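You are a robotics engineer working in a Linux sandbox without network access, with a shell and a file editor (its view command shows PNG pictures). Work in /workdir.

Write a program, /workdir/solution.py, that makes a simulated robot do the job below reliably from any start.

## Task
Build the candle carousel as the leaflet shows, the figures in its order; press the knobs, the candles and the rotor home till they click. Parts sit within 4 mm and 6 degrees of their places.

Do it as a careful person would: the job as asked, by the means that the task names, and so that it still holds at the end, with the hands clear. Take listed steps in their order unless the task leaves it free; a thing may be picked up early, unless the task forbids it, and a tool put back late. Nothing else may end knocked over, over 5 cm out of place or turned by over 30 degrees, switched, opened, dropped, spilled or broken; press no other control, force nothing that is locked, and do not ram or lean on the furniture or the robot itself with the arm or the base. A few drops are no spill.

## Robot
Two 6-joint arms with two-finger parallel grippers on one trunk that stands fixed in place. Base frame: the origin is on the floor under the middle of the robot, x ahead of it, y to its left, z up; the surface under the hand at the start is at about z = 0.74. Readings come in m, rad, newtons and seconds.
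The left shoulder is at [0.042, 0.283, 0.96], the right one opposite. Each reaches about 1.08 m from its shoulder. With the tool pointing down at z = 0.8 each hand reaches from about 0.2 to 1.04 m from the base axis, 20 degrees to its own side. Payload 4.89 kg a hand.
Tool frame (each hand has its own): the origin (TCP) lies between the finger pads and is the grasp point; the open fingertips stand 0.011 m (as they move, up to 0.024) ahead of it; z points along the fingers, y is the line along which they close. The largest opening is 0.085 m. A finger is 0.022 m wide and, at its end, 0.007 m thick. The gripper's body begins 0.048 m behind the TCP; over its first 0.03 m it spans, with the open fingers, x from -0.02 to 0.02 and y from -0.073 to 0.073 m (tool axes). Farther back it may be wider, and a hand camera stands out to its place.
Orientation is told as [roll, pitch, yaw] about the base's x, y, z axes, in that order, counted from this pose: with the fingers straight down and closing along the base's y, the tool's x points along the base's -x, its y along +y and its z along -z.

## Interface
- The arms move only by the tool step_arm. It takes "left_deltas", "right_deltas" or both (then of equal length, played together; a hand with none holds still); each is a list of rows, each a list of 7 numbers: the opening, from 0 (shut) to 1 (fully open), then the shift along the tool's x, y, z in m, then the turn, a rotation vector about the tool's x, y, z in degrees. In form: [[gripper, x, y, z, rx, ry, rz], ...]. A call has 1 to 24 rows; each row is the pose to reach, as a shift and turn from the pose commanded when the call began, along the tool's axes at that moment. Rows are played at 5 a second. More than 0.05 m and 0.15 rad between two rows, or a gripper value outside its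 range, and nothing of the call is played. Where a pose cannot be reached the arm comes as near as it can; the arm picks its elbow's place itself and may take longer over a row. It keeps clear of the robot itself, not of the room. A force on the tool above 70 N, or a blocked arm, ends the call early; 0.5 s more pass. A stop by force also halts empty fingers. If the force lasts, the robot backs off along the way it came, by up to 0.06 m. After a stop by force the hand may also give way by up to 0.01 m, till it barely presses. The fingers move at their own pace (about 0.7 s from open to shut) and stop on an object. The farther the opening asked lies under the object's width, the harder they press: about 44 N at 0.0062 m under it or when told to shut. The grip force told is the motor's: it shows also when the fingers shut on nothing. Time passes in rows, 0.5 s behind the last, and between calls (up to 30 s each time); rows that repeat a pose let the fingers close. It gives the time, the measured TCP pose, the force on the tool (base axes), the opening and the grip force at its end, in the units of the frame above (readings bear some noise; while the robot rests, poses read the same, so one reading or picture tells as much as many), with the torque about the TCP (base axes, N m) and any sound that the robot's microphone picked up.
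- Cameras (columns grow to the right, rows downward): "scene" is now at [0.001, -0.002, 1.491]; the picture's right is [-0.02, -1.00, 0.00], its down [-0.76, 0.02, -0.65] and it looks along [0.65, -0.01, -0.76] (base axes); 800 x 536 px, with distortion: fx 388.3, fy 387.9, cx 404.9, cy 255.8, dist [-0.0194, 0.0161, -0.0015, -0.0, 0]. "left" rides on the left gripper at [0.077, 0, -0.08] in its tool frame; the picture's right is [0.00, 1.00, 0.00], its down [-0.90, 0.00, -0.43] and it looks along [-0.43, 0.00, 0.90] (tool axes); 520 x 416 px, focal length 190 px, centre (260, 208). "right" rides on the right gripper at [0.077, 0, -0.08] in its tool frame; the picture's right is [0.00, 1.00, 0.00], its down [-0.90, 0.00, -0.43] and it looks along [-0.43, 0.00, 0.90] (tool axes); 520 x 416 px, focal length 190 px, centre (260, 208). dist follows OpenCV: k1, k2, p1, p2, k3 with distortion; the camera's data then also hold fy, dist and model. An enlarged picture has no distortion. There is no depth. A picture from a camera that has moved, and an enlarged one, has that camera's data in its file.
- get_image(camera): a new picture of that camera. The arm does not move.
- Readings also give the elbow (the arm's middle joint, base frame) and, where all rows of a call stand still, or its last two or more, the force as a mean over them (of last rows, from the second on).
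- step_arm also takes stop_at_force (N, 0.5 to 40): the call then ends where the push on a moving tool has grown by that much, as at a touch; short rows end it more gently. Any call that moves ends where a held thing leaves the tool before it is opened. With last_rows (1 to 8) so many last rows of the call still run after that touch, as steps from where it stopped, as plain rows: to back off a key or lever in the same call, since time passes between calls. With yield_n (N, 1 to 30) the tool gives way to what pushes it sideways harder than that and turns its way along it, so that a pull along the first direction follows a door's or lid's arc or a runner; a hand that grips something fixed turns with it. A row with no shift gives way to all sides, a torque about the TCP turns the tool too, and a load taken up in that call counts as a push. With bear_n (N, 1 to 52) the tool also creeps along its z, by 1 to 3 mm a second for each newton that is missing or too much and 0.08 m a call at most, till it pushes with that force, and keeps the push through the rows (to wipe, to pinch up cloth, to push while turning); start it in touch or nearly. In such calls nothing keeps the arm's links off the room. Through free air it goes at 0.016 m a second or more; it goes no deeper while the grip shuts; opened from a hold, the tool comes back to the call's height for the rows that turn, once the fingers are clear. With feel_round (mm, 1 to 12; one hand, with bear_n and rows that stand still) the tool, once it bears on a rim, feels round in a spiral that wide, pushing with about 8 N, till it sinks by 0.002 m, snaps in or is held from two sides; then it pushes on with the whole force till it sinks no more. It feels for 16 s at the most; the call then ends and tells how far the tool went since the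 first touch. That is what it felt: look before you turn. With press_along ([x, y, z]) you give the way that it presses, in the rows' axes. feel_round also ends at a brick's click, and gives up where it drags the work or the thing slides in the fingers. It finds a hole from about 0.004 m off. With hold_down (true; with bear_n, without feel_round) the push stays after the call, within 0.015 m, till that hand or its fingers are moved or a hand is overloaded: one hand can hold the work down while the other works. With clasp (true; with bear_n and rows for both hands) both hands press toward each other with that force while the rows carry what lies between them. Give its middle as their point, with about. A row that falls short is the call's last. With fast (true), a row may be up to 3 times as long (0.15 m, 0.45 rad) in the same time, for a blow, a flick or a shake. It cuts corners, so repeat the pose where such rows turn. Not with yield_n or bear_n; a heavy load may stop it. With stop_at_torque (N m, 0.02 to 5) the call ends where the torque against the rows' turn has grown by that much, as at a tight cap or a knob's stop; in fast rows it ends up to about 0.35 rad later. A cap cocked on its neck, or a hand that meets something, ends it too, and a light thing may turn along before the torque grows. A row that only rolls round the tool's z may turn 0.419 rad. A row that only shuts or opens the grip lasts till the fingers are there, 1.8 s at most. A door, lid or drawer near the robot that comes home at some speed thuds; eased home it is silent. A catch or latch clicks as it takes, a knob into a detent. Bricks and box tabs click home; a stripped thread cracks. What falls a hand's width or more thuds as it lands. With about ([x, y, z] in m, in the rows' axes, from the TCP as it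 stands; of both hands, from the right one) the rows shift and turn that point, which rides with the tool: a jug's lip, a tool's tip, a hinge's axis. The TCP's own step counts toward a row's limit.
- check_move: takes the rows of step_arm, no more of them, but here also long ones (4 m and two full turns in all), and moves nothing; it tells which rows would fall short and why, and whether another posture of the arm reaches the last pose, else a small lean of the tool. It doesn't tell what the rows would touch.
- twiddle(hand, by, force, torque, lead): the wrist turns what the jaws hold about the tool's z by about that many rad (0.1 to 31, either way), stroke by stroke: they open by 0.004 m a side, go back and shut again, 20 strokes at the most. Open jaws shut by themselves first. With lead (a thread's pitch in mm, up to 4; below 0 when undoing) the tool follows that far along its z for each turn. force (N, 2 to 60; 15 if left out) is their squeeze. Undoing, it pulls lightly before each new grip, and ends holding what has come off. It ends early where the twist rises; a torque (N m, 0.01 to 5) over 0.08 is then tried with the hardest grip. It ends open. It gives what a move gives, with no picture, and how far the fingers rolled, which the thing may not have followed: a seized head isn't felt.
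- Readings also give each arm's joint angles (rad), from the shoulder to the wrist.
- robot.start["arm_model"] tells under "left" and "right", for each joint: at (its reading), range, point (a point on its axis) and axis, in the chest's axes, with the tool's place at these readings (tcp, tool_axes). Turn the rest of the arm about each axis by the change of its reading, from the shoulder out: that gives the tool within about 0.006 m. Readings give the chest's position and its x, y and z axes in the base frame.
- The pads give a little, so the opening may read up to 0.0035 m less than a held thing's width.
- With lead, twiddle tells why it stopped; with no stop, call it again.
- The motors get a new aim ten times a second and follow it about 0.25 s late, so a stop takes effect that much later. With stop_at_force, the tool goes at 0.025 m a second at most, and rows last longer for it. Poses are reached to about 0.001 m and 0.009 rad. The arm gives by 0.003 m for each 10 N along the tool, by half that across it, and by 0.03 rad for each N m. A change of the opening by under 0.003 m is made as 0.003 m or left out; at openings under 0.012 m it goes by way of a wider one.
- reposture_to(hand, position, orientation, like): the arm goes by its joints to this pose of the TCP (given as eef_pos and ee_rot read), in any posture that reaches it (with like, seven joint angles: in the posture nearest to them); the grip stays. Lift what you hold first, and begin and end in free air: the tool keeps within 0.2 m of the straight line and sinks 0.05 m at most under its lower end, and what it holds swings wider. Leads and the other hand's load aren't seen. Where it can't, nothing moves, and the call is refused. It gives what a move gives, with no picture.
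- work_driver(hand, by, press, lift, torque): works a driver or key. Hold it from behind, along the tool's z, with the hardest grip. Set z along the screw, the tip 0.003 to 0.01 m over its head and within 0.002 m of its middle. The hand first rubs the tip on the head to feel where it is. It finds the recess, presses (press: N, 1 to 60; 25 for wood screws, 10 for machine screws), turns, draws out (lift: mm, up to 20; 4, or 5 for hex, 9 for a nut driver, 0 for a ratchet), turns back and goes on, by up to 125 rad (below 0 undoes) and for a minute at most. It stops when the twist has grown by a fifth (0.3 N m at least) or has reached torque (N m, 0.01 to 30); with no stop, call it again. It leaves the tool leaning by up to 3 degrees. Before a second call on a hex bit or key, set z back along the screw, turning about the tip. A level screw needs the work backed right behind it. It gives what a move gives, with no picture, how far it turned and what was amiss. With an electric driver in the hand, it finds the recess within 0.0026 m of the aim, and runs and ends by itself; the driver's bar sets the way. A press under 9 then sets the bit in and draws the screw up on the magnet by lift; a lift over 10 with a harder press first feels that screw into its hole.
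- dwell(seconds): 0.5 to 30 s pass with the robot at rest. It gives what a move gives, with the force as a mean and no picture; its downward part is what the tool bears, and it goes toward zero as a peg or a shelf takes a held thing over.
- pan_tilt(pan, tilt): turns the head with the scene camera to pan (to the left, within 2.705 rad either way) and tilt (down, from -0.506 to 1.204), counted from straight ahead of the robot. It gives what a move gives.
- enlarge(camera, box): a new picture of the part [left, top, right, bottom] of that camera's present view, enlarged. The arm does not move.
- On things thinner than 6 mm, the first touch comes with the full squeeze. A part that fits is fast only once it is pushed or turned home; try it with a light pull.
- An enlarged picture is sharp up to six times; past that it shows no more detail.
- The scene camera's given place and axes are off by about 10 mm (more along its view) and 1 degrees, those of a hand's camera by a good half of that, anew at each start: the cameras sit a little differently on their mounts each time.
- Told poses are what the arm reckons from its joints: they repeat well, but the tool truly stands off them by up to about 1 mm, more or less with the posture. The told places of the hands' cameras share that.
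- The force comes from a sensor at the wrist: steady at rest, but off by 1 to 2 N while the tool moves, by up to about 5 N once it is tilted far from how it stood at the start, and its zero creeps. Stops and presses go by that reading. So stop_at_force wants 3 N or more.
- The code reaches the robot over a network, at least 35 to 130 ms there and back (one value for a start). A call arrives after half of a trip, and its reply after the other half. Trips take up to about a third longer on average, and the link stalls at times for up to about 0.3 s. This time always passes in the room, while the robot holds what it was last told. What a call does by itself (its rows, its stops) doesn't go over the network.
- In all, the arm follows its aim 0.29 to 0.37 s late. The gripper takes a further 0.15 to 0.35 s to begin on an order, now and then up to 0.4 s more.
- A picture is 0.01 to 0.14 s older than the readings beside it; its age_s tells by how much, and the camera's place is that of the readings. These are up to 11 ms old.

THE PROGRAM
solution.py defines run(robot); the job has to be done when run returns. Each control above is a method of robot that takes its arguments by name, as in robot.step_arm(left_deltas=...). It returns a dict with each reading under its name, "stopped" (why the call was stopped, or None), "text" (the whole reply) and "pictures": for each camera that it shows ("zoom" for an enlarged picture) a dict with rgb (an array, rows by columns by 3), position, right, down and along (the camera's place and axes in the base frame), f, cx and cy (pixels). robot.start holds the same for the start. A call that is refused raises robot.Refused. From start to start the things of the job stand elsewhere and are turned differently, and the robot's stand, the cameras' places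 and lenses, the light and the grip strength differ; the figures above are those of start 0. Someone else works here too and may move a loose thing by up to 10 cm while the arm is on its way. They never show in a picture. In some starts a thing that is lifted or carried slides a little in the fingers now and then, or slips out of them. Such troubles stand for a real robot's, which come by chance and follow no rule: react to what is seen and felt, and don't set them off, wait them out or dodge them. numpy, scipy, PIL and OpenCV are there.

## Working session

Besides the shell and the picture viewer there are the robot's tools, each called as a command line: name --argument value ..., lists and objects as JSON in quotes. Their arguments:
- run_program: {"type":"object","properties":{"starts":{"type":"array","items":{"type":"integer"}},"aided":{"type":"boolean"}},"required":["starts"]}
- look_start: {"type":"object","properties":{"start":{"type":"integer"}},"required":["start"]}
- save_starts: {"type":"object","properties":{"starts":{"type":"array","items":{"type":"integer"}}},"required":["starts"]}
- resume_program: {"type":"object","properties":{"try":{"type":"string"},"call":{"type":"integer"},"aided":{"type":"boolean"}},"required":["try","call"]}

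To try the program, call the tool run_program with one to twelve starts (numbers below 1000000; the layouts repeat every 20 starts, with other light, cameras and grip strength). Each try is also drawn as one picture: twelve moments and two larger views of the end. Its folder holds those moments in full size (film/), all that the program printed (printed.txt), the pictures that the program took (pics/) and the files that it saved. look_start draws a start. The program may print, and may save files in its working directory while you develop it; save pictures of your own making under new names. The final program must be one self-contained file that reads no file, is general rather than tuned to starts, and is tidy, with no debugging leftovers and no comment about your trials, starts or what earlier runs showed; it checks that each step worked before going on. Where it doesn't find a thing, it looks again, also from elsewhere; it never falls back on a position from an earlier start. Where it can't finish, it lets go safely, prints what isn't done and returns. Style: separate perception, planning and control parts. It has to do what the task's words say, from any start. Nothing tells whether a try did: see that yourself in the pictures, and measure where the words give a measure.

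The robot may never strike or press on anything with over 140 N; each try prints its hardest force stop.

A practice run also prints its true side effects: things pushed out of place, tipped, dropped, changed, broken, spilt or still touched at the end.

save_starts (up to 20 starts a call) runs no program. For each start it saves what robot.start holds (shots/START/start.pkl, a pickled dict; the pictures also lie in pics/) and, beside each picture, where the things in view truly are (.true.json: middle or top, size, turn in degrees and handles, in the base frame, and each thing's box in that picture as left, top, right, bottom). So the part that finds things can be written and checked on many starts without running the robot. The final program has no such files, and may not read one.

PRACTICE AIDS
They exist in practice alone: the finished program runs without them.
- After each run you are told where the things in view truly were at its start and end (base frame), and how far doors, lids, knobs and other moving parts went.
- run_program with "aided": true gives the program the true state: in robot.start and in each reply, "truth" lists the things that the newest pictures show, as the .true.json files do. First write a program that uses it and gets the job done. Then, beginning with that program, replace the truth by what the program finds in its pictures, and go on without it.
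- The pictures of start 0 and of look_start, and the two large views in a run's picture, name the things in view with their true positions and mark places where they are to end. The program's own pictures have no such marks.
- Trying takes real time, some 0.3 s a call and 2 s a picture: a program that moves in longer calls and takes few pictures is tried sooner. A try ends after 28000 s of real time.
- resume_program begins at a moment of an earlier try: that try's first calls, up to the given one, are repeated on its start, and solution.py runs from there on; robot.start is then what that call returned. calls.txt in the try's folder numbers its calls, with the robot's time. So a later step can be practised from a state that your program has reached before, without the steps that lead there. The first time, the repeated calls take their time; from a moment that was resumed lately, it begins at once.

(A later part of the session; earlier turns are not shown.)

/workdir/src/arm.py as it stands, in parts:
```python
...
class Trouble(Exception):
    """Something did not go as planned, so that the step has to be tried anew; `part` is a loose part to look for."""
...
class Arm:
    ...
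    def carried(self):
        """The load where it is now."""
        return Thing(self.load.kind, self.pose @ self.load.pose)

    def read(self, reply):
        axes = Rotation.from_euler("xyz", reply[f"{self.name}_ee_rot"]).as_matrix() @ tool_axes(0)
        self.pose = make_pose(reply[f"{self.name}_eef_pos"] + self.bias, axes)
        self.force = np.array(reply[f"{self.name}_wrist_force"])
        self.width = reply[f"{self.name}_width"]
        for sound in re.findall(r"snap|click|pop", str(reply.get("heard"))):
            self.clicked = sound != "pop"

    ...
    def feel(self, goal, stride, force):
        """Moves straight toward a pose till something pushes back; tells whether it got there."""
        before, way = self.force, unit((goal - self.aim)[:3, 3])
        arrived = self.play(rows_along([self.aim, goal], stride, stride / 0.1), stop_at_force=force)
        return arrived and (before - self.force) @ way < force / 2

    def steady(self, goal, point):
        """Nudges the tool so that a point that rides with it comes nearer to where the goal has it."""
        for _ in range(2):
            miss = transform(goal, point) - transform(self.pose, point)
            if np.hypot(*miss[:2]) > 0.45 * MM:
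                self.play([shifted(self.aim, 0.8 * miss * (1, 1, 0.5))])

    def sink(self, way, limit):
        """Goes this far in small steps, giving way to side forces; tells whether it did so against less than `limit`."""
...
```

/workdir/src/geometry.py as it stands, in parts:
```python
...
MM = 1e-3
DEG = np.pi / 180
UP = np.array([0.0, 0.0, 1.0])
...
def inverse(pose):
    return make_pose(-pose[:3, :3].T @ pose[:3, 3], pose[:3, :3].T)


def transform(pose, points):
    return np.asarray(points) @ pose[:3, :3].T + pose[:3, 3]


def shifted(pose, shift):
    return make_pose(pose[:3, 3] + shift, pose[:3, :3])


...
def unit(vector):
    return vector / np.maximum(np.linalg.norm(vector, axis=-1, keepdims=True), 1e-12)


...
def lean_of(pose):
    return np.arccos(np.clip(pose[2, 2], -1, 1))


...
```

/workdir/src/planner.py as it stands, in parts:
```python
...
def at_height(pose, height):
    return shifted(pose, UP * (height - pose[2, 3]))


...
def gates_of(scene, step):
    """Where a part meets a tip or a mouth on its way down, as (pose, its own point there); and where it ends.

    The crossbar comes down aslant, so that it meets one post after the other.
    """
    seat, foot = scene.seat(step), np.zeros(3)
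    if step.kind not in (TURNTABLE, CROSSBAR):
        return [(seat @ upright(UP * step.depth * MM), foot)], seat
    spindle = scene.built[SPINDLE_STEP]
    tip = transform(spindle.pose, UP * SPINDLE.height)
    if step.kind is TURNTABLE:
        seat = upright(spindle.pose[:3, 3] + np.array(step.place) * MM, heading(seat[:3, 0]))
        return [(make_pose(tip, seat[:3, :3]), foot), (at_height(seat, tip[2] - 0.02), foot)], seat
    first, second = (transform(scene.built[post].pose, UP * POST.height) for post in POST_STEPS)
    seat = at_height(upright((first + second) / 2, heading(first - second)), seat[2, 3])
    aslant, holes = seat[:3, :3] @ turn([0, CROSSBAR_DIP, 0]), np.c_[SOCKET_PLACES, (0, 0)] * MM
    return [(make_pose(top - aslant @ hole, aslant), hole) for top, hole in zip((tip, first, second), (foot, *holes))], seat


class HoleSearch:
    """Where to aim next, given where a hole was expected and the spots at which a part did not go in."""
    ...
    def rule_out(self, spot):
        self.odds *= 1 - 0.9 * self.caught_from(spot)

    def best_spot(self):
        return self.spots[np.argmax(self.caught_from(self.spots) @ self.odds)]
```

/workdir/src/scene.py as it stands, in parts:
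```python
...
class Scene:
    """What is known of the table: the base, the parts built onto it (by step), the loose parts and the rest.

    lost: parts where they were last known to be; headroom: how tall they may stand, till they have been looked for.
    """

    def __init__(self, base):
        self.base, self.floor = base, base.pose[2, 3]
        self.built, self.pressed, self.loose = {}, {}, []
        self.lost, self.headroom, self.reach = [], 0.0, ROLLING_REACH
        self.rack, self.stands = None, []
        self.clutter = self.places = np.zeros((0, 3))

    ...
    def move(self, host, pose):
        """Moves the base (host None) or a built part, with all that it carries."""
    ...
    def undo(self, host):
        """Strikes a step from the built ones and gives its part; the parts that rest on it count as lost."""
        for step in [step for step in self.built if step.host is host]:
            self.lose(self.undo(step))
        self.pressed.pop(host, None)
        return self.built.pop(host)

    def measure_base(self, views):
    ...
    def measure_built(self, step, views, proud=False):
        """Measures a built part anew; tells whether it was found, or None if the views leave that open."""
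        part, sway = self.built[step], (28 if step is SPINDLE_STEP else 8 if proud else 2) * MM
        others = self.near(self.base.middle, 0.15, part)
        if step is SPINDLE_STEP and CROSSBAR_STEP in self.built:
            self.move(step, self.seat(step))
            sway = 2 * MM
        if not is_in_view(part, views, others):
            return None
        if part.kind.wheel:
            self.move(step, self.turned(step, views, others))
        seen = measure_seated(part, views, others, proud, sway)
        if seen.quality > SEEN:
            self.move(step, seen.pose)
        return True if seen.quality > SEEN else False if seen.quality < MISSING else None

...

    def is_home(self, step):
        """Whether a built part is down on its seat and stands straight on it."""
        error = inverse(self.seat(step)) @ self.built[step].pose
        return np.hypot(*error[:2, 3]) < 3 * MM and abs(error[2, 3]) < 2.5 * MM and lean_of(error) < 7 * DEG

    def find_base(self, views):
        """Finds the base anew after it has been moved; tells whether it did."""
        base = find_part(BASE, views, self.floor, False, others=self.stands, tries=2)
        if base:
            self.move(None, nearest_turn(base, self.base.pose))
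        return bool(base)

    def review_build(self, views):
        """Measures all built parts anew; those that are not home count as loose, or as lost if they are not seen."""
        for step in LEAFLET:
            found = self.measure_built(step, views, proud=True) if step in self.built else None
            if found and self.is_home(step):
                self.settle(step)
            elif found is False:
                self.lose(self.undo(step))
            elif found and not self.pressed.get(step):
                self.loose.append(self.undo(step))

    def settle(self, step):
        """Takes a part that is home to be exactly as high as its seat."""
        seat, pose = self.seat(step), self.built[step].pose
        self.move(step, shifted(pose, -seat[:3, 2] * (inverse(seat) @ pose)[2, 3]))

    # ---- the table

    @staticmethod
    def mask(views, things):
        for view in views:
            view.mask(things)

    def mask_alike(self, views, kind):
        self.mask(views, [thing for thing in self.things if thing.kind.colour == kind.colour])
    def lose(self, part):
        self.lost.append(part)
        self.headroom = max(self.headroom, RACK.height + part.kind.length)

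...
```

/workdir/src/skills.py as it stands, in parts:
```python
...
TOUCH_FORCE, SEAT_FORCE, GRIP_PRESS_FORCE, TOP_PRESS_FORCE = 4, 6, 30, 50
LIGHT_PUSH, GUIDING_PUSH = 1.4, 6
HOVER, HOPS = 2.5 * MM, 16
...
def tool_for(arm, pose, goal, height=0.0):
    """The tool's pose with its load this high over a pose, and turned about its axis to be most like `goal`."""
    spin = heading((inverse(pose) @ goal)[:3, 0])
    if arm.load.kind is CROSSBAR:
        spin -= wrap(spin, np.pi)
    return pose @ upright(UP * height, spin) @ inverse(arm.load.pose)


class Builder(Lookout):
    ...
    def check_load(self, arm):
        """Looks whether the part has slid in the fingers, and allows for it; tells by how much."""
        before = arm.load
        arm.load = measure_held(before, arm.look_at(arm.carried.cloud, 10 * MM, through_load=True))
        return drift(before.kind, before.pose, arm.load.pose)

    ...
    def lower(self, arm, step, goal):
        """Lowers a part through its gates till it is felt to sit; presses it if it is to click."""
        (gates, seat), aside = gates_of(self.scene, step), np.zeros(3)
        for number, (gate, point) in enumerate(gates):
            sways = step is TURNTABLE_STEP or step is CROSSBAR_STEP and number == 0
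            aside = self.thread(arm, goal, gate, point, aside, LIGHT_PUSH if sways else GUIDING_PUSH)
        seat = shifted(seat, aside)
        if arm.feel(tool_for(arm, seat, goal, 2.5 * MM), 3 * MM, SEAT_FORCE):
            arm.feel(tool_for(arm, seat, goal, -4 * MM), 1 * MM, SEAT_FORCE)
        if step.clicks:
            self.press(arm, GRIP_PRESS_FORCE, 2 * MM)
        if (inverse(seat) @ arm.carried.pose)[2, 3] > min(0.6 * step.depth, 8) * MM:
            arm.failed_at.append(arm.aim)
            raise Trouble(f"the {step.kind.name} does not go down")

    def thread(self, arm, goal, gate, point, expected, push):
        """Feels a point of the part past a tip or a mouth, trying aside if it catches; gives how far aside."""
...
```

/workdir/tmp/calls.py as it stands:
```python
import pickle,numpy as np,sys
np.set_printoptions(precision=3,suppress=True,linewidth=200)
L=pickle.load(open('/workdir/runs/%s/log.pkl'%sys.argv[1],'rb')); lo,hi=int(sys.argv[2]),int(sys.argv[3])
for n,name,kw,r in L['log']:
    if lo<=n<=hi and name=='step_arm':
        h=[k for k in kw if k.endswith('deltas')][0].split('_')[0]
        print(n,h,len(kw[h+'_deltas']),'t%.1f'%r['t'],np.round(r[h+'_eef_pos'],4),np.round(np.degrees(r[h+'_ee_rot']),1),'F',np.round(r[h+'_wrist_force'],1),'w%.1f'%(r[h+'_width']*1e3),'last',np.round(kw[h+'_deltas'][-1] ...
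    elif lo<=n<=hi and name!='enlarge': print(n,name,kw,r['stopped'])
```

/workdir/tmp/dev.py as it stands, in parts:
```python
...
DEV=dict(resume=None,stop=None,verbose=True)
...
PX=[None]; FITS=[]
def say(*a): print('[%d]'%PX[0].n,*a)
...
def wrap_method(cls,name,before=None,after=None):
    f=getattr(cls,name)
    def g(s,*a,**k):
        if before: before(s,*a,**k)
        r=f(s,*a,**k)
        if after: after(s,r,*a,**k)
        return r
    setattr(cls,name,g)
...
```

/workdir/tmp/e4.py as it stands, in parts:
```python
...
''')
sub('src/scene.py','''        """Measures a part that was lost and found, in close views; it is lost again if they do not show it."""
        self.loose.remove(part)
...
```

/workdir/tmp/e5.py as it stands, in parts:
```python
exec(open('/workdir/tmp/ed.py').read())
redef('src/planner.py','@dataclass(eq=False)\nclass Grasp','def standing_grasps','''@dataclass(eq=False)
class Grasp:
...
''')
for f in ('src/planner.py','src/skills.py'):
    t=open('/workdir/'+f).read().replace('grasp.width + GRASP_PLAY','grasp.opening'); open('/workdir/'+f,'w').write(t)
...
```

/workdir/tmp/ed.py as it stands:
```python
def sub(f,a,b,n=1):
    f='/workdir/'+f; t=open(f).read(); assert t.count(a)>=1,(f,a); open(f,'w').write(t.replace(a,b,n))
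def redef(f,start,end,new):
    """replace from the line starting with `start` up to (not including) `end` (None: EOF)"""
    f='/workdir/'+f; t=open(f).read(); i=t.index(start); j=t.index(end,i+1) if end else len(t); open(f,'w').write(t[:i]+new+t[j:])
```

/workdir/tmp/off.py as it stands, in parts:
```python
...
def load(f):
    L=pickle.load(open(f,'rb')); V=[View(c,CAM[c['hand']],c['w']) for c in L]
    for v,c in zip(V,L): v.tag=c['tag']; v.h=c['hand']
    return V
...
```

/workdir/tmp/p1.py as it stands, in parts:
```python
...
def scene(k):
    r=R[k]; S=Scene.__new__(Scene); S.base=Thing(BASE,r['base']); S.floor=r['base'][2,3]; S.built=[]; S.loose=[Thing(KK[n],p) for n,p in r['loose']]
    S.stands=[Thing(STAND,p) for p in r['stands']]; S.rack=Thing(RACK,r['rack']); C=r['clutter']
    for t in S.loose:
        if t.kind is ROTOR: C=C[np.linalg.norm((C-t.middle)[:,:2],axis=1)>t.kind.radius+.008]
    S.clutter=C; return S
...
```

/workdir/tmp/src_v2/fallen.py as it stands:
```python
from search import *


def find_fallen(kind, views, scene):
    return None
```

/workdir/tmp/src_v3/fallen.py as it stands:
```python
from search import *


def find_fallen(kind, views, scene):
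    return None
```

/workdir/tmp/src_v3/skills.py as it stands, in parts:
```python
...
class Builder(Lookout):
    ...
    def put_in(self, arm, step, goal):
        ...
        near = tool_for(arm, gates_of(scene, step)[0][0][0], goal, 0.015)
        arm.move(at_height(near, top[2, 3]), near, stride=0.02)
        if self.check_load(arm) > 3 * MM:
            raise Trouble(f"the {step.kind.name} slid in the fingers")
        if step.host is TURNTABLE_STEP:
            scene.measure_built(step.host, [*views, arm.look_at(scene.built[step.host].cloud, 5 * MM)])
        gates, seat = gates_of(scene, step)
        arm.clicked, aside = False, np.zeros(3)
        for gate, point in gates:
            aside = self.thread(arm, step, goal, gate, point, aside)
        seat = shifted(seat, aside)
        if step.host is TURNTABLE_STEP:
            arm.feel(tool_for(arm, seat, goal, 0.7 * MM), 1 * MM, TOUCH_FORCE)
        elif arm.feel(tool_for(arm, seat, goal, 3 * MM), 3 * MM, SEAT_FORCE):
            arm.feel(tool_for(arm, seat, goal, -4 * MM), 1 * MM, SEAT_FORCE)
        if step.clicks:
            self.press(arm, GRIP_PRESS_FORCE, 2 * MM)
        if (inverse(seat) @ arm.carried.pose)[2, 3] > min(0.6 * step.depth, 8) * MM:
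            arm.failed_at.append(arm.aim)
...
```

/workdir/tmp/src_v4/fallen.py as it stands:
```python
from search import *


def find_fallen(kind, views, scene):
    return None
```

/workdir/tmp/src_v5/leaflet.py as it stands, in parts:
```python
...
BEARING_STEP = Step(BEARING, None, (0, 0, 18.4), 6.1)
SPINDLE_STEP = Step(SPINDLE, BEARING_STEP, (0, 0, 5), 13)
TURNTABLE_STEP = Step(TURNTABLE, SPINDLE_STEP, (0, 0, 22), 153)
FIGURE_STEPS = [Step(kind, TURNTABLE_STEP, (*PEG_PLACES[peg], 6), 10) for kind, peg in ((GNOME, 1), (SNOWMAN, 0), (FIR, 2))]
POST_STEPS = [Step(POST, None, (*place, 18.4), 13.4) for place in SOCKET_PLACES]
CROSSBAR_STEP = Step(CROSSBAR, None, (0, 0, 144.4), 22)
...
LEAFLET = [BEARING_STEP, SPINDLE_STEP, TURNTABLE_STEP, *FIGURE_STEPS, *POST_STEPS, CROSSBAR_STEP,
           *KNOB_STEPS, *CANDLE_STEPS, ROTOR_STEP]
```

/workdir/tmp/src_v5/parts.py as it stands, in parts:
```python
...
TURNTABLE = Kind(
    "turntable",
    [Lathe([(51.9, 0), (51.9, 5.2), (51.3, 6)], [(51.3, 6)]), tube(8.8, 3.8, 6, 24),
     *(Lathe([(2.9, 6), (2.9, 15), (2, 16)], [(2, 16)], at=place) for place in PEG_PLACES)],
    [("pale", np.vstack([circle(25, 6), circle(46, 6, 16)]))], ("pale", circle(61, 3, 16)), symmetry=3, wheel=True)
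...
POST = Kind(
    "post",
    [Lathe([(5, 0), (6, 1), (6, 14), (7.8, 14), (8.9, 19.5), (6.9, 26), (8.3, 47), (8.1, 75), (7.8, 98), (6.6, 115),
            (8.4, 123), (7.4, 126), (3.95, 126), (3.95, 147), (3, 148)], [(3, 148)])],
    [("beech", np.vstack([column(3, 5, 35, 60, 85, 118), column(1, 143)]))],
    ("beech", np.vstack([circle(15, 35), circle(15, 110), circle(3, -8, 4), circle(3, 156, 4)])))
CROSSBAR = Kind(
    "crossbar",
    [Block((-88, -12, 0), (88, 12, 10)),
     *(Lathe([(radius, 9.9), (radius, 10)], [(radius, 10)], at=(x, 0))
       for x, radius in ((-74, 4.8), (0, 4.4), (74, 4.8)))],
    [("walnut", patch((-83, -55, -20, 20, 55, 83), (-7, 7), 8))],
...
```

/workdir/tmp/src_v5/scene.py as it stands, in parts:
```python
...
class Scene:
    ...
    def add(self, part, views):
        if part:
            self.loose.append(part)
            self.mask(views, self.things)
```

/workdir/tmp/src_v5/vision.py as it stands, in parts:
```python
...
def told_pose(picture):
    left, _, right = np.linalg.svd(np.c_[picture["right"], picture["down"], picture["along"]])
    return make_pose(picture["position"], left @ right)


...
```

```bash
cd /workdir; grep -H "NOT HOME" runs/02*_start*/full.txt | sed 's/runs.//; s/.full.txt//' | cut -c1-140; grep -H "is not home" runs/02*_start*/full.txt | sed 's/runs.//; s/.full.txt//'; cat src/fallen.py; cat tmp/ed.py
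```

```text
022_start26:[930]   NOT HOME rotor [ 2.2 -1.7  3.3  0.5  0.4 -0.5]
022_start26:[950]   NOT HOME rotor [-0.1  1.3  3.4 -0.2 -0.1 -0.1]
023_start22:[833]   NOT HOME rotor [  1.7  -3.1  -0.    0.3   0.9 -90.2]
025_start28:[288]   NOT HOME bearing [ -1.   -1.1  -2.9   0.   -0.  -89.7]
027_start25:[787]   NOT HOME gnome [ 2.   3.   1.7  0.2  0.4 -0. ]
027_start25:[787]   NOT HOME snowman [ 2.7 -3.3  0.5  0.8  1.   0. ]
027_start28:[233]   NOT HOME bearing [ -1.4  -0.3  -2.9   0.2   0.2 -74.9]
027_start29:[1105]   NOT HOME gnome [ 2.7  4.2  0.7  0.4  1.  -0. ]
027_start29:[1105]   NOT HOME snowman [-1.9 -2.3  6.6 -0.5  0.1  0. ]
027_start29:[1105]   NOT HOME fir [ 0.1 -0.  -8.9  0.4  0.9 -0. ]
027_start33:[680]   NOT HOME bearing [  1.2   0.3  -4.6   0.    0.  -89.7]
022_start26:Trouble: the rotor is not home.
023_start22:Trouble: the fir is not home.
023_start22:Trouble: the knob is not home.
023_start22:Trouble: the rotor is not home.
026_start28:Trouble: the snowman is not home.
027_start33:Trouble: the spindle is not home.
027_start33:Trouble: the spindle is not home.
027_start33:Trouble: the bearing is not home.
027_start33:Trouble: the bearing is not home.
from search import *
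# ======================================================================================
# Perception, part 3: searching for a part that has fallen, and may rest anyhow on anything.
# ======================================================================================

FALL_HEIGHTS = np.arange(4, 110, 4) * MM


def closest_views(views, point, count=10):
    showing = [view for view in views if view.shows(view.project(point), 10)]
    return sorted(showing, key=lambda view: view.pixel_size(point))[:count]


def coloured_spots(kind, views, floor, area, others):
    """Points over an area at which the views agree on this kind's colour, and how well; none on other things."""
    spots = np.vstack([table_grid(area, 4 * MM, floor + height).reshape(-1, 3) for height in FALL_HEIGHTS])
    total, count = colour_sums(kind.colour, spots, views)
    shares = total / (count + 1)
    spots, shares = spots[shares > 0.3], shares[shares > 0.3]
    apart = cKDTree(np.vstack([other.cloud for other in others])).query(spots)[0] > 4 * MM
    return spots[apart], shares[apart]


def posed(kind, axes, spots):
    """Poses with these axes that put the middle of a kind's main colour on these spots."""
    poses = np.tile(np.eye(4), (len(axes), 1, 1))
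    poses[:, :3, :3], poses[:, :3, 3] = axes, spots - axes @ kind.core
    return poses


def best_coloured(kind, lean, spots, shares, views, floor, limit=3):
    """The poses that lean about so much and fit the colours best: many are drawn at random, and a few improved."""
    random = np.random.default_rng(0)
    count = int(np.clip(20 * len(spots) * kind.length / 0.05, 3000, 30000))
    angles = random.uniform(-np.pi, np.pi, (count, 3)) * (1, 0, 1) + np.outer(random.normal(lean, 10 * DEG, count), (0, 1, 0))
    cores = random.choice(spots, count, p=shares ** 4 / np.sum(shares ** 4))
    poses = posed(kind, Rotation.from_euler("ZYZ", angles).as_matrix(), cores)
    poses = poses[np.minimum(poses[:, 2, 3], poses[:, 2, 3] + poses[:, 2, 2] * kind.height) > floor - 6 * MM]
    scores, found = colour_scores(kind, poses, views), []
    while len(found) < limit and scores.max(initial=0) > 0.1:
        pose = poses[scores.argmax()]
        for spread in np.array([5, 5, 3, 3, 2, 1]) * MM:
            steps = random.normal(0, spread, (200, 6)) * np.linspace(0, 1, 200)[:, None] ** 0.3
            trials = posed(kind, Rotation.from_rotvec(2 * steps[:, 3:] / kind.length).as_matrix() @ pose[:3, :3],
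                           transform(pose, kind.core) + steps[:, :3])
            pose = trials[colour_scores(kind, trials, views).argmax()]
        found.append(pose)
        gaps = poses[:, :3, :3] @ kind.core + poses[:, :3, 3] - transform(poses[scores.argmax()], kind.core)
        scores[np.linalg.norm(gaps, axis=1) < max(kind.length / 4, 12 * MM)] = 0
    return found


def measure_freely(thing, views, others):
    """Measures a thing that may be a few millimetres off in every way."""
    kind, pose = thing.kind, thing.pose
    if kind.wheel:
        pose = aligned(kind, pose, views, 6 * MM, others, turn_known=False)
    for step in (2 * MM, 1 * MM):
        x, y, z = pose[:3, :3].T * step
        swings = turns(pose, transform(pose, kind.middle), *(2 * np.array([x, y, z]) / kind.length))
        along, across, spin = ((x, (z, y), swings[1:]) if kind is CROSSBAR else (z, (x, y), swings[:2]))
        for sweeps in ([(shifts(along)[0], 7)], [(row, 2) for row in (*shifts(*across), *spin)]):
            pose = best_aligned(kind, pose_grid(pose, *sweeps), views, step, others)[1]
    swing = min(6 * MM / kind.length, 10 * DEG)
    freedom = np.vstack([shifts(*np.eye(3) * 3 * MM), turns(pose, transform(pose, kind.middle), *np.eye(3) * swing)])
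    seen = fit(Thing(kind, pose), views, freedom, slack=2 * MM, others=others)
    if lean_of(seen.pose) < 6 * DEG:
        level = Thing(kind, upright(seen.middle - kind.middle, heading(seen.pose[:3, 0])))
        level = fit(level, views, table_freedom(level, 2 * MM), others=others)
        return level if level.quality > seen.quality - 0.03 else seen
    return seen


def top_contrast(thing, views):
    """How much the hole or the wick that marks a thing's top stands out."""
    if not thing.kind.telltale:
        return 0.0
    height, radius = thing.kind.telltale
    spot, ring = (transform(thing.pose, circle(each, height) * MM) for each in (0.6, radius))
    tones = [[lookup(view.smooth(1.0), view.project(points)) for points in (spot, ring)] for view in views]
    return np.mean([np.linalg.norm(inner - np.median(outer, axis=0), axis=1).max() for inner, outer in tones])


def look_alikes(thing):
    """The poses that a round thing's own may be mistaken for."""
    kind = thing.kind
    choices = [thing.pose[:3, :3] @ END_OVER_END]
    if kind.height < 3 * kind.radius:
        choices = [np.eye(3), END_OVER_END, *(about_z(k * np.pi / 4) @ turn([0, np.pi / 2, 0]) for k in range(8))]
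    return [] if kind.symmetry else [make_pose(thing.middle - axes @ kind.middle, axes) for axes in choices]


def merit(thing, views):
    """How well a thing fits the views, by its edges, its colours and the mark on its top."""
    if thing.kind is not BEARING and stands_on_head(thing.pose):
        return 0.0
    return thing.quality + 0.5 * (likeness(thing, views) + top_contrast(thing, closest_views(views, thing.middle)))


def measure_anyhow(kind, pose, views, others):
    middle = transform(pose, kind.middle)
    near = [other for other in others if np.linalg.norm(other.middle - middle) < 0.12 + other.kind.length / 2]
    return measure_freely(Thing(kind, pose), closest_views(views, middle), near)


def best_way_round(thing, views, others):
    """The thing measured in that of its look-alike poses which fits best; None if none fits."""
    best = max((measure_anyhow(thing.kind, pose, views, others) for pose in (thing.pose, *look_alikes(thing))),
               key=lambda seen: merit(seen, views))
    return best if best.quality > 0.55 and likeness(best, views) > 0.15 else None


def find_fallen(kind, views, floor, area, others, hints):
    """The likeliest thing of this kind over an area, apart from the other things, or None; hints: poses to try."""
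    spots, shares = coloured_spots(kind, views, floor, area, others)
    leans = () if not len(spots) else (0,) if kind.symmetry else (0, np.pi / 2)
    roughs = [pose for lean in leans for pose in best_coloured(kind, lean, spots, shares, views, floor)]
    best = max((measure_anyhow(kind, pose, views, others) for pose in (*roughs, *hints)),
               key=lambda thing: likeness(thing, views), default=None)
    return best_way_round(best, views, others) if best and likeness(best, views) > 0.1 else None
def sub(f,a,b,n=1):
    f='/workdir/'+f; t=open(f).read(); assert t.count(a)>=1,(f,a); open(f,'w').write(t.replace(a,b,n))
def redef(f,start,end,new):
    """replace from the line starting with `start` up to (not including) `end` (None: EOF)"""
    f='/workdir/'+f; t=open(f).read(); i=t.index(start); j=t.index(end,i+1) if end else len(t); open(f,'w').write(t[:i]+new+t[j:])
```

```bash
cd /workdir; cp -r src tmp/src_v6; python - <<'E'
exec(open('tmp/ed.py').read())
sub('src/scene.py','''    lost: parts where they were last known to be; headroom: how tall they may stand, till they have been looked for.
''','''    checked: the built steps whose parts have been seen to be home; lost: parts where they were last known to be;
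    headroom: how tall those may stand, till they have been looked for.
''')
sub('src/scene.py',"self.built, self.pressed, self.loose = {}, {}, []","self.built, self.pressed, self.checked, self.loose = {}, {}, set(), []")
sub('src/scene.py',"""        self.pressed.pop(host, None)
""","""        self.pressed.pop(host, None)
        self.checked.discard(host)
""")
redef('src/scene.py','    def is_home(self, step):','    def find_base(self','''    def is_home(self, step):
        """Whether a built part is down on its seat and stands straight on it; a figure may have ridden on a little."""
        error, play = inverse(self.seat(step)) @ self.built[step].pose, 2 if step in FIGURE_STEPS else 1
        return np.hypot(*error[:2, 3]) < 3 * MM * play and error[2, 3] < 2.5 * MM * play and lean_of(error) < 7 * DEG

    def is_captive(self, step):
        """Whether a part is known to be home, and cannot leave its seat unless the spindle does."""
        return step in self.checked and SPINDLE_STEP in self.built and (step is BEARING_STEP or step in FIGURE_STEPS)

''')
redef('src/scene.py','    def review_build(self','    # ---- the table','''    def review_build(self, views):
        """Measures the built parts anew; those that are not home count as loose, or as lost if they are not seen."""
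        for step in LEAFLET:
            if step in self.built and not self.is_captive(step):
                found = self.measure_built(step, views, proud=step not in self.checked)
                if found and (step in self.checked or self.is_home(step)):
                    self.settle(step)
                elif found is False:
                    self.lose(self.undo(step))
                elif found and not self.pressed.get(step):
                    self.loose.append(self.undo(step))

    def settle(self, step):
        """Takes a part that is home to be exactly as high as its seat."""
        seat, pose = self.seat(step), self.built[step].pose
        self.move(step, shifted(pose, -seat[:3, 2] * (inverse(seat) @ pose)[2, 3]))
        self.checked.add(step)

''')
sub('src/planner.py',"first, second = (transform(scene.built[post].pose, UP * POST.height) for post in POST_STEPS)","first, second = (transform(scene.seat(post), UP * POST.height) for post in POST_STEPS)")
sub('src/skills.py',"""        for number, (gate, point) in enumerate(gates):
            sways = step is TURNTABLE_STEP or step is CROSSBAR_STEP and number == 0
            aside = self.thread(arm, goal, gate, point, aside, LIGHT_PUSH if sways else GUIDING_PUSH)
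""","""        for gate, point in gates:
            aside = self.thread(arm, goal, gate, point, aside, LIGHT_PUSH if step.kind in (TURNTABLE, CROSSBAR) else GUIDING_PUSH)
""")
E
grep -n "def thread" -A22 src/skills.py; cat src/search.py | head -130
```

```text
308:    def thread(self, arm, goal, gate, point, expected, push):
309-        """Feels a point of the part past a tip or a mouth, trying aside if it catches; gives how far aside."""
310-        search = HoleSearch(expected)
311-        for _ in range(HOPS):
312-            aside = search.best_spot()
313-            above = tool_for(arm, shifted(gate, aside), goal, HOVER)
314-            if arm.feel(above, 3 * MM, TOUCH_FORCE):
315-                arm.steady(above, transform(arm.load.pose, point))
316-                start, way = arm.aim, -gate[:3, 2] * (HOVER + 3.5 * MM)
317-                if arm.sink(way, push):
318-                    return aside + np.cross(unit(way), np.cross((arm.aim - start)[:3, 3], unit(way)))
319-            search.rule_out(transform(arm.carried.pose, point) - transform(gate, point))
320-            arm.play([at_height(arm.aim, above[2, 3] + 0.5 * MM)])
321-            if arm.load.kind is CROSSBAR:
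322-                self.check_load(arm)
323-        arm.failed_at.append(arm.aim)
324-        raise Trouble(f"the {arm.load.kind.name} does not go in")
325-
326-    def lower_figure(self, arm, step, goal):
327-        """Lowers a figure onto its peg. The turntable gives way to a push too light to be felt, so it is watched."""
328-        for outward in OUTWARD_AIMS:
329-            for height in (5 * MM, HOVER):
330-                seat = self.scene.seat(step)
from vision import *
# ======================================================================================
# Perception, part 2: searching the table for things.
# ======================================================================================

TABLE_HEIGHT = 0.74
WORK_AREA = np.array([(0.2, -0.75), (1.15, 0.75)])


def table_grid(area, spacing, height):
    xs, ys = (np.arange(low, high, spacing) for low, high in area.T)
    return np.stack(np.meshgrid(xs, ys, [height], indexing="ij"), axis=-1)[:, :, 0]


def table_tone(views):
    """The commonest tone in the middle of the table."""
    grid = table_grid(np.array([(0.35, -0.45), (0.85, 0.45)]), 0.01, TABLE_HEIGHT)
    pixels = [view.project(grid) for view in views]
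    tones = np.vstack([tone_of(lookup(view.rgb, at[view.shows(at)])) for view, at in zip(views, pixels)])
    tone = np.median(tones, axis=0)
    for _ in range(6):
        tone = np.median(tones[np.all(np.abs(tones - tone) < (0.4, 0.08, 0.1), axis=1)], axis=0)
    return tone


def colour_sums(name, points, views):
    """How much of a colour the views see at each point, and how many of them see the point."""
    total, count = np.zeros((2, *points.shape[:-1]), np.float32)
    for view in views:
        pixels = view.project(points)
        seen = view.shows(pixels)
        seen[seen] = lookup(view.masked, pixels[seen]) == 0
        total[seen] += lookup(view.colour(name), pixels[seen])
        count += seen
    return total, count


def colour_scores(kind, poses, views):
    """How well the colours fit a thing of this kind at each pose: 1 at best, 0 on the bare table."""
    if len(poses) > 4000:
        return np.concatenate([colour_scores(kind, half, views) for half in np.array_split(poses, 2)])

    def share(name, points):
        world = (points * MM) @ poses[:, :3, :3].transpose(0, 2, 1) + poses[:, None, :3, 3]
        total, count = colour_sums(name, world, views)
        return total / (count + 0.06 * np.sqrt(len(views))), count > 0

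    marks = np.mean([share(*mark)[0].mean(axis=1) for mark in kind.marks], axis=0)
    spill, seen = share(*kind.margins)
    return marks - spill.sum(axis=1) / np.maximum(seen.sum(axis=1), 1)


@functools.lru_cache
def lying_pose(kind):
    """How a round part lies on its side: its top toward x, its middle over the origin."""
    weight = np.average(kind.cloud[:, 2], weights=np.hypot(*kind.cloud[:, :2].T)) * UP
    choices = [turn([0, angle * DEG, 0]) for angle in np.arange(80, 110, 0.25)]
    axes = max(choices, key=lambda axes: ((kind.cloud - weight) @ axes[2]).min())
    return make_pose(-(axes @ kind.middle) * (1, 1, 0) - UP * (kind.cloud @ axes[2]).min(), axes)


def resting_poses(kind, lying, spacing):
    """The ways in which a thing can rest with its middle over the origin."""
    if lying:
        count = int(np.clip(np.pi * kind.height / spacing, 16, 72))
        return np.array([upright((0, 0, 0), yaw) @ lying_pose(kind) for yaw in np.arange(count) * 2 * np.pi / count])
    period = 2 * np.pi / max(kind.symmetry, 1)
    count = int(period * kind.radius / spacing / 1.5) if kind.symmetry and not kind.wheel else 1
    return np.array([upright((0, 0, 0), yaw) for yaw in np.arange(count) * period / count])


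def candidates(kind, lying, views, floor, area=WORK_AREA, limit=6):
    """The places where the colours look most like a thing of this kind, as (score, pose), best first."""
    spacing = np.clip(kind.radius / 10, 3 * MM, 20 * MM)
    rests = resting_poses(kind, lying, spacing)
    marks, margins = (transform(rests[0], points * MM) for _, points in (kind.marks[0], kind.margins))
    core, rim = (points[np.hypot(*points[:, :2].T).argmin()] for points in (marks, margins))
    grid = table_grid(area, spacing, floor)
    total, count = colour_sums(kind.marks[0][0], grid + UP * core[2], views)
    inside = ndimage.maximum_filter(total / (count + 0.1), 2 * round(np.hypot(*core[:2]) / spacing) + 1)
    outside = ndimage.minimum_filter(total / (count + 0.1), 2 * round(np.hypot(*rim[:2]) / spacing) + 5)
    spots = grid[inside - outside > 0.3]
    if not len(spots):
        return []
    poses = np.tile(rests, (len(spots), 1, 1, 1))
    poses[:, :, :3, 3] += spots[:, None]
    poses = poses.reshape(-1, 4, 4)
    scores = colour_scores(kind, poses, views)
    middles, found = poses[:, :3, :3] @ kind.middle + poses[:, :3, 3], []
    while len(found) < limit and scores.max() > 0.1:
        best = scores.argmax()
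        found.append((scores[best], poses[best]))
        scores[np.linalg.norm(middles - middles[best], axis=1) < max(kind.radius, kind.height / 2 * lying, 15 * MM)] = 0
    return found


def aligned(kind, pose, views, reach, others=(), turn_known=True):
    """The pose slid over the table by up to `reach`, and turned, till its outline lies on edges."""
    step, middle = reach / 3, transform(pose, kind.middle)
    slides = [(row, 3) for row in shifts((step, 0, 0), (0, step, 0))]
    if not (kind.symmetry or lies(pose)):
        return best_aligned(kind, pose_grid(pose, *slides), views, step, others)[1]
    swing = min(step / max(kind.radius, kind.height / 2), 8 * DEG)
    sweep = (turns(pose, middle, UP * swing)[0], 3)
    pose = best_aligned(kind, pose_grid(pose, *slides, sweep), views, step, others)[1]
    if kind.wheel and not turn_known:
        sweep = (np.r_[0, 0, 0, UP * 2.5 * DEG], 4)
        starts = [pose @ upright((0, 0, 0), yaw) for yaw in np.arange(0, 2 * np.pi / kind.symmetry, 22.5 * DEG)]
        slides = [(row / 2, 1) for row, _ in slides]
        pose = max((best_aligned(kind, pose_grid(start, *slides, sweep), views, step, others) for start in starts),
                   key=lambda found: found[0])[1]
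    return pose


def table_freedom(thing, reach):
    """How a thing that rests on a level surface may be off."""
    freedom = shifts((reach, 0, 0), (0, reach, 0), (0, 0, 1.2 * MM))
    if thing.kind.symmetry or lies(thing.pose):
        freedom = np.vstack([freedom, turns(thing.pose, thing.middle, UP * 10 * DEG)])
    return freedom


def sharpen(thing, views, reach, others=(), turn_known=True):
    """Measures a resting thing that is within `reach` of where it is thought to be."""
    start = Thing(thing.kind, aligned(thing.kind, thing.pose, views, reach, others, turn_known))
    return fit(start, views, table_freedom(start, reach), slack=reach / 2, others=others)


def nearest_turn(thing, pose):
    """Of the poses in which a thing looks the same, the one that is turned most like this pose."""
```

```bash
cd /workdir; python - <<'E'
exec(open('tmp/ed.py').read())
redef('src/skills.py','    def thread(self, arm','    def lower_figure','''    def thread(self, arm, goal, gate, point, expected, push):
        """Feels a point of the part past a tip or a mouth, trying aside if it catches; gives how far aside.

        A crossbar that catches may swing between the pads at a push too light to be felt, so it is watched.
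        """
        search, way = HoleSearch(expected), -gate[:3, 2] * (HOVER + 3.5 * MM)
        for _ in range(HOPS):
            aside = search.best_spot()
            above = tool_for(arm, shifted(gate, aside), goal, HOVER)
            free = arm.feel(above, 3 * MM, TOUCH_FORCE)
            if free:
                arm.steady(above, transform(arm.load.pose, point))
            start, free = arm.aim, free and arm.sink(way, push)
            search.rule_out(transform(arm.carried.pose, point) - transform(gate, point))
            if not (arm.load.kind is CROSSBAR and self.check_load(arm) > 2 * MM) and free:
                return aside + np.cross(unit(way), np.cross((arm.aim - start)[:3, 3], unit(way)))
            arm.play([at_height(arm.aim, above[2, 3] + 0.5 * MM)])
        arm.failed_at.append(arm.aim)
        raise Trouble(f"the {arm.load.kind.name} does not go in")

''')
sub('src/scene.py','''        if step is SPINDLE_STEP and CROSSBAR_STEP in self.built:
            self.move(step, self.seat(step))
            sway = 2 * MM
''','''        if step in POST_STEPS or step is SPINDLE_STEP and CROSSBAR_STEP in self.built:
            self.move(step, self.seat(step))
            sway = 2 * MM
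''')
E
cat >> tmp/dev.py <<'E'
def peek(arm,tag):
    if not DEV.get('peek') or not arm.load or arm.load.kind.name not in DEV['peek'] or abs(arm.pose[2,2])>.8: return
    px=PX[0]; p=px.start['pictures']['scene']; T=told_pose(p); foot=arm.carried.pose[:3,3]
    l=transform(inverse(T),foot+UP*.02); u,v=l[:2]/l[2]*p['f']+(p['cx'],p['cy'])
    r=px._r.enlarge(camera='scene',box=[int(u-66),int(v-44),int(u+67),int(v+45)]); px.n+=1
    cv2.imwrite('peek_%d.jpg'%px.n,r['pictures']['zoom']['rgb'][...,::-1])
    tr=[t for t in r.get('truth',[]) if arm.load.kind.name in str(t) or 'bearing' in str(t)]
    say('  PEEK',tag,'model mid',(arm.carried.middle*1000).round(1),'foot',(foot*1000).round(1),str(tr)[:600])
wrap_method(Arm,'sink',before=lambda s,*a:peek(s,'hover'),after=lambda s,r,*a:peek(s,'sunk'))
E
./mk "DEV['keys']=('Trouble','Error','NOT','END','TOP','WANTED','Not done'); DEV['maxrec']=4; DEV['slip']=1; DEV['slip_kinds']=['spindle']; DEV['slip_rows']=(9,15); DEV['only']=[0,1]; DEV['peek']=['spindle']"; cat shots/0/pics/*scene.true.json | head -c 900
```

```text
2773 lines
{"time_s": 0.0, "things": [{"name": "carousel base", "centre": [0.595, 0.048, 0.756], "size": [0.2, 0.2, 0.032], "yaw": -180.0, "tilt": 0, "foot_top_z": [0.74, 0.772], "box": [329, 252, 414, 322]}, {"name": "spindle bearing", "centre": [0.435, -0.036, 0.749], "size": [0.02, 0.02, 0.018], "yaw": -100.0, "tilt": 0, "foot_top_z": [0.74, 0.758], "box": [406, 338, 415, 350]}, {"name": "carousel spindle", "centre": [0.751, -0.215, 0.832], "size": [0.016, 0.016, 0.175], "yaw": 96.0, "tilt": 0, "foot_top_z": [0.745, 0.92], "box": [470, 184, 484, 235]}, {"name": "carousel turntable", "centre": [0.536, 0.242, 0.752], "size": [0.104, 0.099, 0.025], "yaw": 62.0, "tilt": 0, "foot_top_z": [0.74, 0.765], "box": [262, 290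, 310, 329]}, {"name": "wooden fir", "centre": [0.525, -0.183, 0.766], "size": [0.024, 0.024, 0.052], "yaw": -50.0, "tilt": 0, "foot_top_z": [0.74, 0.792], "box": [468, 296, 479, 313]},
```

run_program --starts '[33,30]' --aided true

```text
start 33: the program ran to its end; ended at 673 s after 395 calls; force stops 0; side effects: none; picture: runs/028_start33/film.png
truly, at the start (base frame, m): carousel base middle [0.663, 0.076, 0.756], turned -89.0 degrees; spindle bearing middle [0.502, -0.182, 0.749], turned -169.0 degrees; carousel spindle middle [0.784, -0.142, 0.832], turned 94.0 degrees; carousel turntable middle [0.458, 0.242, 0.752], turned 127.0 degrees; wooden fir middle [0.598, -0.167, 0.766], turned -119.0 degrees; wooden snowman middle [0.774, -0.271, 0.763], turned 129.0 degrees; wooden gnome middle [0.917, -0.257, 0.766], turned 73.0 degrees; carousel post middle [0.78, -0.073, 0.819], turned 94.0 degrees; carousel post middle [0.789, -0.211, 0.819], turned 94.0 degrees; carousel crossbar middle [0.493, -0.014, 0.745], turned 76.0 degrees; post knob middle [0.923, -0.203, 0.749], turned 144.0 degrees; post knob middle [0.596, -0.106, 0.749], turned 115.0 degrees; carousel rotor middle [0.706, 0.35, 0.761], turned 91.0 degrees; carousel candle middle [0.728, -0.077, 0.778], turned 94.0 degrees; carousel candle middle [0.731, -0.123, 0.778], turned 94.0 degrees; carousel candle middle [0.734, -0.169, 0.778], turned 94.0 degrees
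truly, at the end (base frame, m): carousel base middle [0.663, 0.076, 0.756], turned -89.0 degrees; spindle bearing middle [0.663, 0.076, 0.767], turned -168.0 degrees; carousel spindle middle [0.396, -0.282, 0.746], turned -113.0 degrees; carousel turntable middle [0.458, 0.242, 0.752], turned 127.0 degrees; wooden fir middle [0.598, -0.167, 0.766], turned -119.0 degrees; wooden snowman middle [0.774, -0.271, 0.763], turned 129.0 degrees; wooden gnome middle [0.917, -0.257, 0.766], turned 73.0 degrees; carousel post middle [0.78, -0.073, 0.819], turned 94.0 degrees; carousel post middle [0.789, -0.211, 0.819], turned 94.0 degrees; carousel crossbar middle [0.493, -0.014, 0.745], turned 76.0 degrees; post knob middle [0.923, -0.203, 0.749], turned 144.0 degrees; post knob middle [0.596, -0.106, 0.749], turned 115.0 degrees; carousel rotor middle [0.706, 0.35, 0.761], turned 91.0 degrees; carousel candle middle [0.728, -0.077, 0.778], turned 94.0 degrees; carousel candle middle [0.731, -0.123, 0.778], turned 94.0 degrees; carousel candle middle [0.734, -0.169, 0.778], turned 94.0 degrees
Trouble: the spindle slipped out of the fingers.
Trouble: the fingers met something.
Trouble: the fingers met something.
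Trouble: the fingers met something.
Trouble: the fingers met something.
END t=673 open ['spindle']

real 622 s, cpu 83, calls 395, pics 181

start 30: the program ran to its end; ended at 692 s after 402 calls; force stops 0; side effects: none; picture: runs/028_start30/film.png
truly, at the start (base frame, m): carousel base middle [0.657, 0.017, 0.756], turned -91.0 degrees; spindle bearing middle [0.524, -0.324, 0.749], turned 171.0 degrees; carousel spindle middle [0.811, -0.252, 0.832], turned 101.0 degrees; carousel turntable middle [0.51, 0.261, 0.752], turned 169.0 degrees; wooden fir middle [0.465, -0.133, 0.766], turned 11.0 degrees; wooden snowman middle [0.507, -0.189, 0.763], turned 123.0 degrees; wooden gnome middle [0.626, -0.234, 0.766], turned 129.0 degrees; carousel post middle [0.798, -0.184, 0.819], turned 101.0 degrees; carousel post middle [0.824, -0.32, 0.819], turned 101.0 degrees; carousel crossbar middle [0.809, 0.04, 0.745], turned 100.0 degrees; post knob middle [0.931, -0.29, 0.749], turned -5.0 degrees; post knob middle [0.515, -0.043, 0.749], turned -106.0 degrees; carousel rotor middle [0.767, 0.28, 0.761], turned -92.0 degrees; carousel candle middle [0.747, -0.194, 0.778], turned 101.0 degrees; carousel candle middle [0.756, -0.239, 0.778], turned 101.0 degrees; carousel candle middle [0.764, -0.284, 0.778], turned 101.0 degrees
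truly, at the end (base frame, m): carousel base middle [0.657, 0.017, 0.756], turned -91.0 degrees; spindle bearing middle [0.658, 0.017, 0.767], turned 166.0 degrees; carousel spindle middle [0.406, -0.351, 0.746], turned 84.0 degrees; carousel turntable middle [0.51, 0.261, 0.752], turned 169.0 degrees; wooden fir middle [0.465, -0.133, 0.766], turned 11.0 degrees; wooden snowman middle [0.507, -0.189, 0.763], turned 123.0 degrees; wooden gnome middle [0.626, -0.234, 0.766], turned 129.0 degrees; carousel post middle [0.798, -0.184, 0.819], turned 101.0 degrees; carousel post middle [0.824, -0.32, 0.819], turned 101.0 degrees; carousel crossbar middle [0.809, 0.04, 0.745], turned 100.0 degrees; post knob middle [0.931, -0.29, 0.749], turned -5.0 degrees; post knob middle [0.515, -0.043, 0.749], turned -106.0 degrees; carousel rotor middle [0.767, 0.28, 0.761], turned -92.0 degrees; carousel candle middle [0.747, -0.194, 0.778], turned 101.0 degrees; carousel candle middle [0.756, -0.239, 0.778], turned 101.0 degrees; carousel candle middle [0.764, -0.284, 0.778], turned 101.0 degrees
Trouble: the bearing is not where it was.
Trouble: the spindle slipped out of the fingers.
Trouble: no spindle was found.
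Trouble: no spindle was found.
Trouble: the fingers met something.
END t=692 open ['spindle']

real 655 s, cpu 91, calls 402, pics 184
```

```bash
cd /workdir; for r in 33 30; do echo == $r; grep "CONFIRM\|FORCED\|Trouble\| plan \|built \|UNDO\|NOT HOME\|recovered\|play\|measure_resting" runs/028_start$r/full.txt | cut -c1-200 | tail -32; done; python tmp/calls.py 028_start30 395 402; ls runs/028_start30/film
```

```text
== 33
[97]   fit#13 measure_resting spindle q0.92 [ 0.   0.1 -0.1  0.1  0.  -0. ]
[104]   FORCED SLIP spindle [667.  15. 931.]
Trouble: the spindle slipped out of the fingers.
[165]   CONFIRM spindle 3 [675.  30. 760.] lean 90 q0.80 -> [([675.0, 30.0, 759.0], 91, 0.78)]
[165]  recovered; loose:  []
[165]  plan spindle right pick -36/-0/-15 place -30/1/-0 cost 2.3 STAGING
[172]   fit#34 measure_resting spindle q0.88 [-0.   0.1  0.4 -0.3 -0.4  0.1]
[172]  plan spindle right pick -35/-0/-15 place -30/0/-0 cost 2.0 STAGING
[176]   fit#36 measure_resting spindle q0.87 [-0.   0.1  0.3 -0.1 -0.2  0.1]
[187]   play 7 4 False F [ 0.7 -0.3  0.8] w5.8 err [0.2 0.  0. ] part [-399.2  190.     8.7]
[196]   CONFIRM spindle 2 [ 400. -280.  745.] lean 92 q1.00 -> [([397.0, -282.0, 746.0], 92, 0.76)]
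[196]  plan spindle right pick 149/-12/8 place 3/80/0 cost 3.3 
[200]   fit#45 measure_resting spindle q0.70 [-0.  -0.1  0.1 -0.2 -0.3  0. ]
Trouble: the fingers met something.
[255]  recovered; loose:  []
[255]  plan spindle right pick 150/-3/0 place 150/-2/0 cost 1.6 STAGING
[260]   fit#49 measure_resting spindle q0.74 [ 0.2  0.2 -0.2  0.2  0.3  0.8]
[260]  plan spindle right pick 148/-2/0 place 150/-2/0 cost 1.6 STAGING
[264]   fit#51 measure_resting spindle q0.73 [-0.   0.  -0.2  0.2  0.4 -0. ]
Trouble: the fingers met something.
[319]  recovered; loose:  []
[319]  plan spindle right pick 148/-2/0 place 135/-2/0 cost 1.7 STAGING
[324]   fit#55 measure_resting spindle q0.69 [-0.1  0.1 -0.9  0.4  0.6 -0. ]
Trouble: the fingers met something.
[379]  recovered; loose:  []
[379]  plan spindle right pick 150/-1/0 place 75/-2/0 cost 1.8 STAGING
[384]   fit#59 measure_resting spindle q0.63 [ 0.   0.1  0.2 -0.  -0.1 -0. ]
[384]  plan spindle right pick -28/1/0 place -15/2/0 cost 1.9 STAGING
[389]   fit#61 measure_resting spindle q0.65 [-0.8  0.2  1.7 -0.5 -0.9 -0.1]
[389]  plan spindle right pick -30/2/0 place -30/2/0 cost 2.0 STAGING
[393]   fit#63 measure_resting spindle q0.63 [-0.2  0.1  0.4 -0.2 -0.3  0.1]
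Trouble: the fingers met something.
== 30
[126]   CONFIRM bearing 4 [ 501. -420.  749.] lean 0 q0.81 -> [([500.0, -421.0, 750.0], 0, 0.98)]
[126]  recovered; loose:  []
[126]  plan bearing right pick 90/-0/0 place 89/-0/0 cost 0.2 
[131]   fit#42 measure_resting bearing q0.97 [-0. -0. -0.  0.  0.  0.]
[151]   play 1 6 True F [ 0.   0.1 -0.9] w19.0 err [ 0.3 -0.5 -0.4] part [-0.5 -0.3 20.5]
[152]   play 7 6 False F [0.3 0.2 0.7] w19.0 err [ 0.1 -0.2  0. ] part [-0.2 -0.1 18.3]
[161]  built bearing [-0.1 -0.4  0. ] lean 0.1
[161]  plan spindle right pick 101/-0/0 place 104/-0/0 cost 0.2 
[165]   fit#52 measure_resting spindle q0.90 [-0.2 -0.1  0.1  0.   0.1 -0. ]
[172]   FORCED SLIP spindle [ 785. -191.  997.]
Trouble: the spindle slipped out of the fingers.
[227]   CONFIRM spindle 2 [ 902. -234.  755.] lean 96 q0.86 -> [([902.0, -236.0, 752.0], 99, 0.67)]
[227]  recovered; loose:  []
[227]  plan spindle right pick 9/-9/8 place -135/-2/0 cost 1.7 STAGING
[231]   fit#71 measure_resting spindle q0.74 [ 0.  -0.   0.1 -0.1  0.4 -0. ]
[243]   play 8 4 False F [-0.5  0.5  0.1] w5.4 err [0.8 0.3 0. ] part [-295.9  191.6    9.6]
[252]   CONFIRM spindle 2 [ 401. -340.  747.] lean 92 q1.00 -> []
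Trouble: no spindle was found.
[309]   CONFIRM spindle 2 [ 397. -336.  743.] lean 91 q0.84 -> [([398.0, -337.0, 745.0], 92, 0.72)]
[309]  recovered; loose:  []
[309]  plan spindle right pick -135/-2/-0 place -135/-2/0 cost 1.8 STAGING
[314]   fit#89 measure_resting spindle q0.68 [-0.1  0.1 -0.4 -0.5  0.5  0.1]
[314]  plan spindle right pick -137/-2/-0 place -150/-2/0 cost 1.7 STAGING
[318]   fit#91 measure_resting spindle q0.65 [-0.1  0.2 -0.2 -0.5  0.5  0.4]
[329]   play 8 4 False F [-0.8  1.3  1.8] w5.4 err [-0.5 -0.4  0. ] part [-314.7  178.9    8.2]
[338]   CONFIRM spindle 2 [ 400. -340.  746.] lean 92 q1.00 -> []
Trouble: no spindle was found.
[395]   CONFIRM spindle 2 [ 405. -351.  741.] lean 91 q0.80 -> [([405.0, -351.0, 746.0], 93, 0.74)]
[395]  recovered; loose:  []
[395]  plan spindle right pick -155/-3/0 place -165/-2/0 cost 1.6 STAGING
[400]   fit#110 measure_resting spindle q0.83 [ 0.1  0.2 -0.2 -0.6  1.3  0.5]
Trouble: the fingers met something.
396 right 24 t681.8 [ 0.415 -0.322  0.855] [  0.   -6.6 -57. ] F [ 0.   0.9 -0.5] w15.6 last [  0.188  -0.029  -0.01    0.003  33.489   5.117 143.366] 
397 right 18 t686.1 [ 0.422 -0.303  0.823] [   0.     3.  -155.1] F [-0.1  0.6  0.1] w15.6 last [ 0.188  0.015  0.016  0.03   2.791  6.826 98.095] 
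399 right 3 t687.4 [ 0.452 -0.367  0.823] [  -0.1    3.  -155.1] F [-0.4  0.5 -0.8] w15.6 last [ 0.188  0.     0.07  -0.    -0.    -0.011  0.008] 
401 right 2 t688.5 [ 0.438 -0.336  0.824] [   0.1    1.8 -154.6] F [ 0.   0.7 -0.8] w15.6 last [ 0.188  0.    -0.035 -0.     0.013 -1.407 -0.63 ] 
402 right 13 t692.1 [ 0.437 -0.335  0.764] [   0.     1.8 -154.6] F [ 0.   1.6 -0.4] w15.6 last [ 0.188 -0.002 -0.     0.061  0.033 -0.059 -0.023] stopped in row 13 (right hand): the force on the tool change
00_0s.png
01_23s.png
02_74s.png
03_97s.png
04_131s.png
05_165s.png
06_225s.png
07_287s.png
08_359s.png
09_447s.png
10_583s.png
11_692s.png
```

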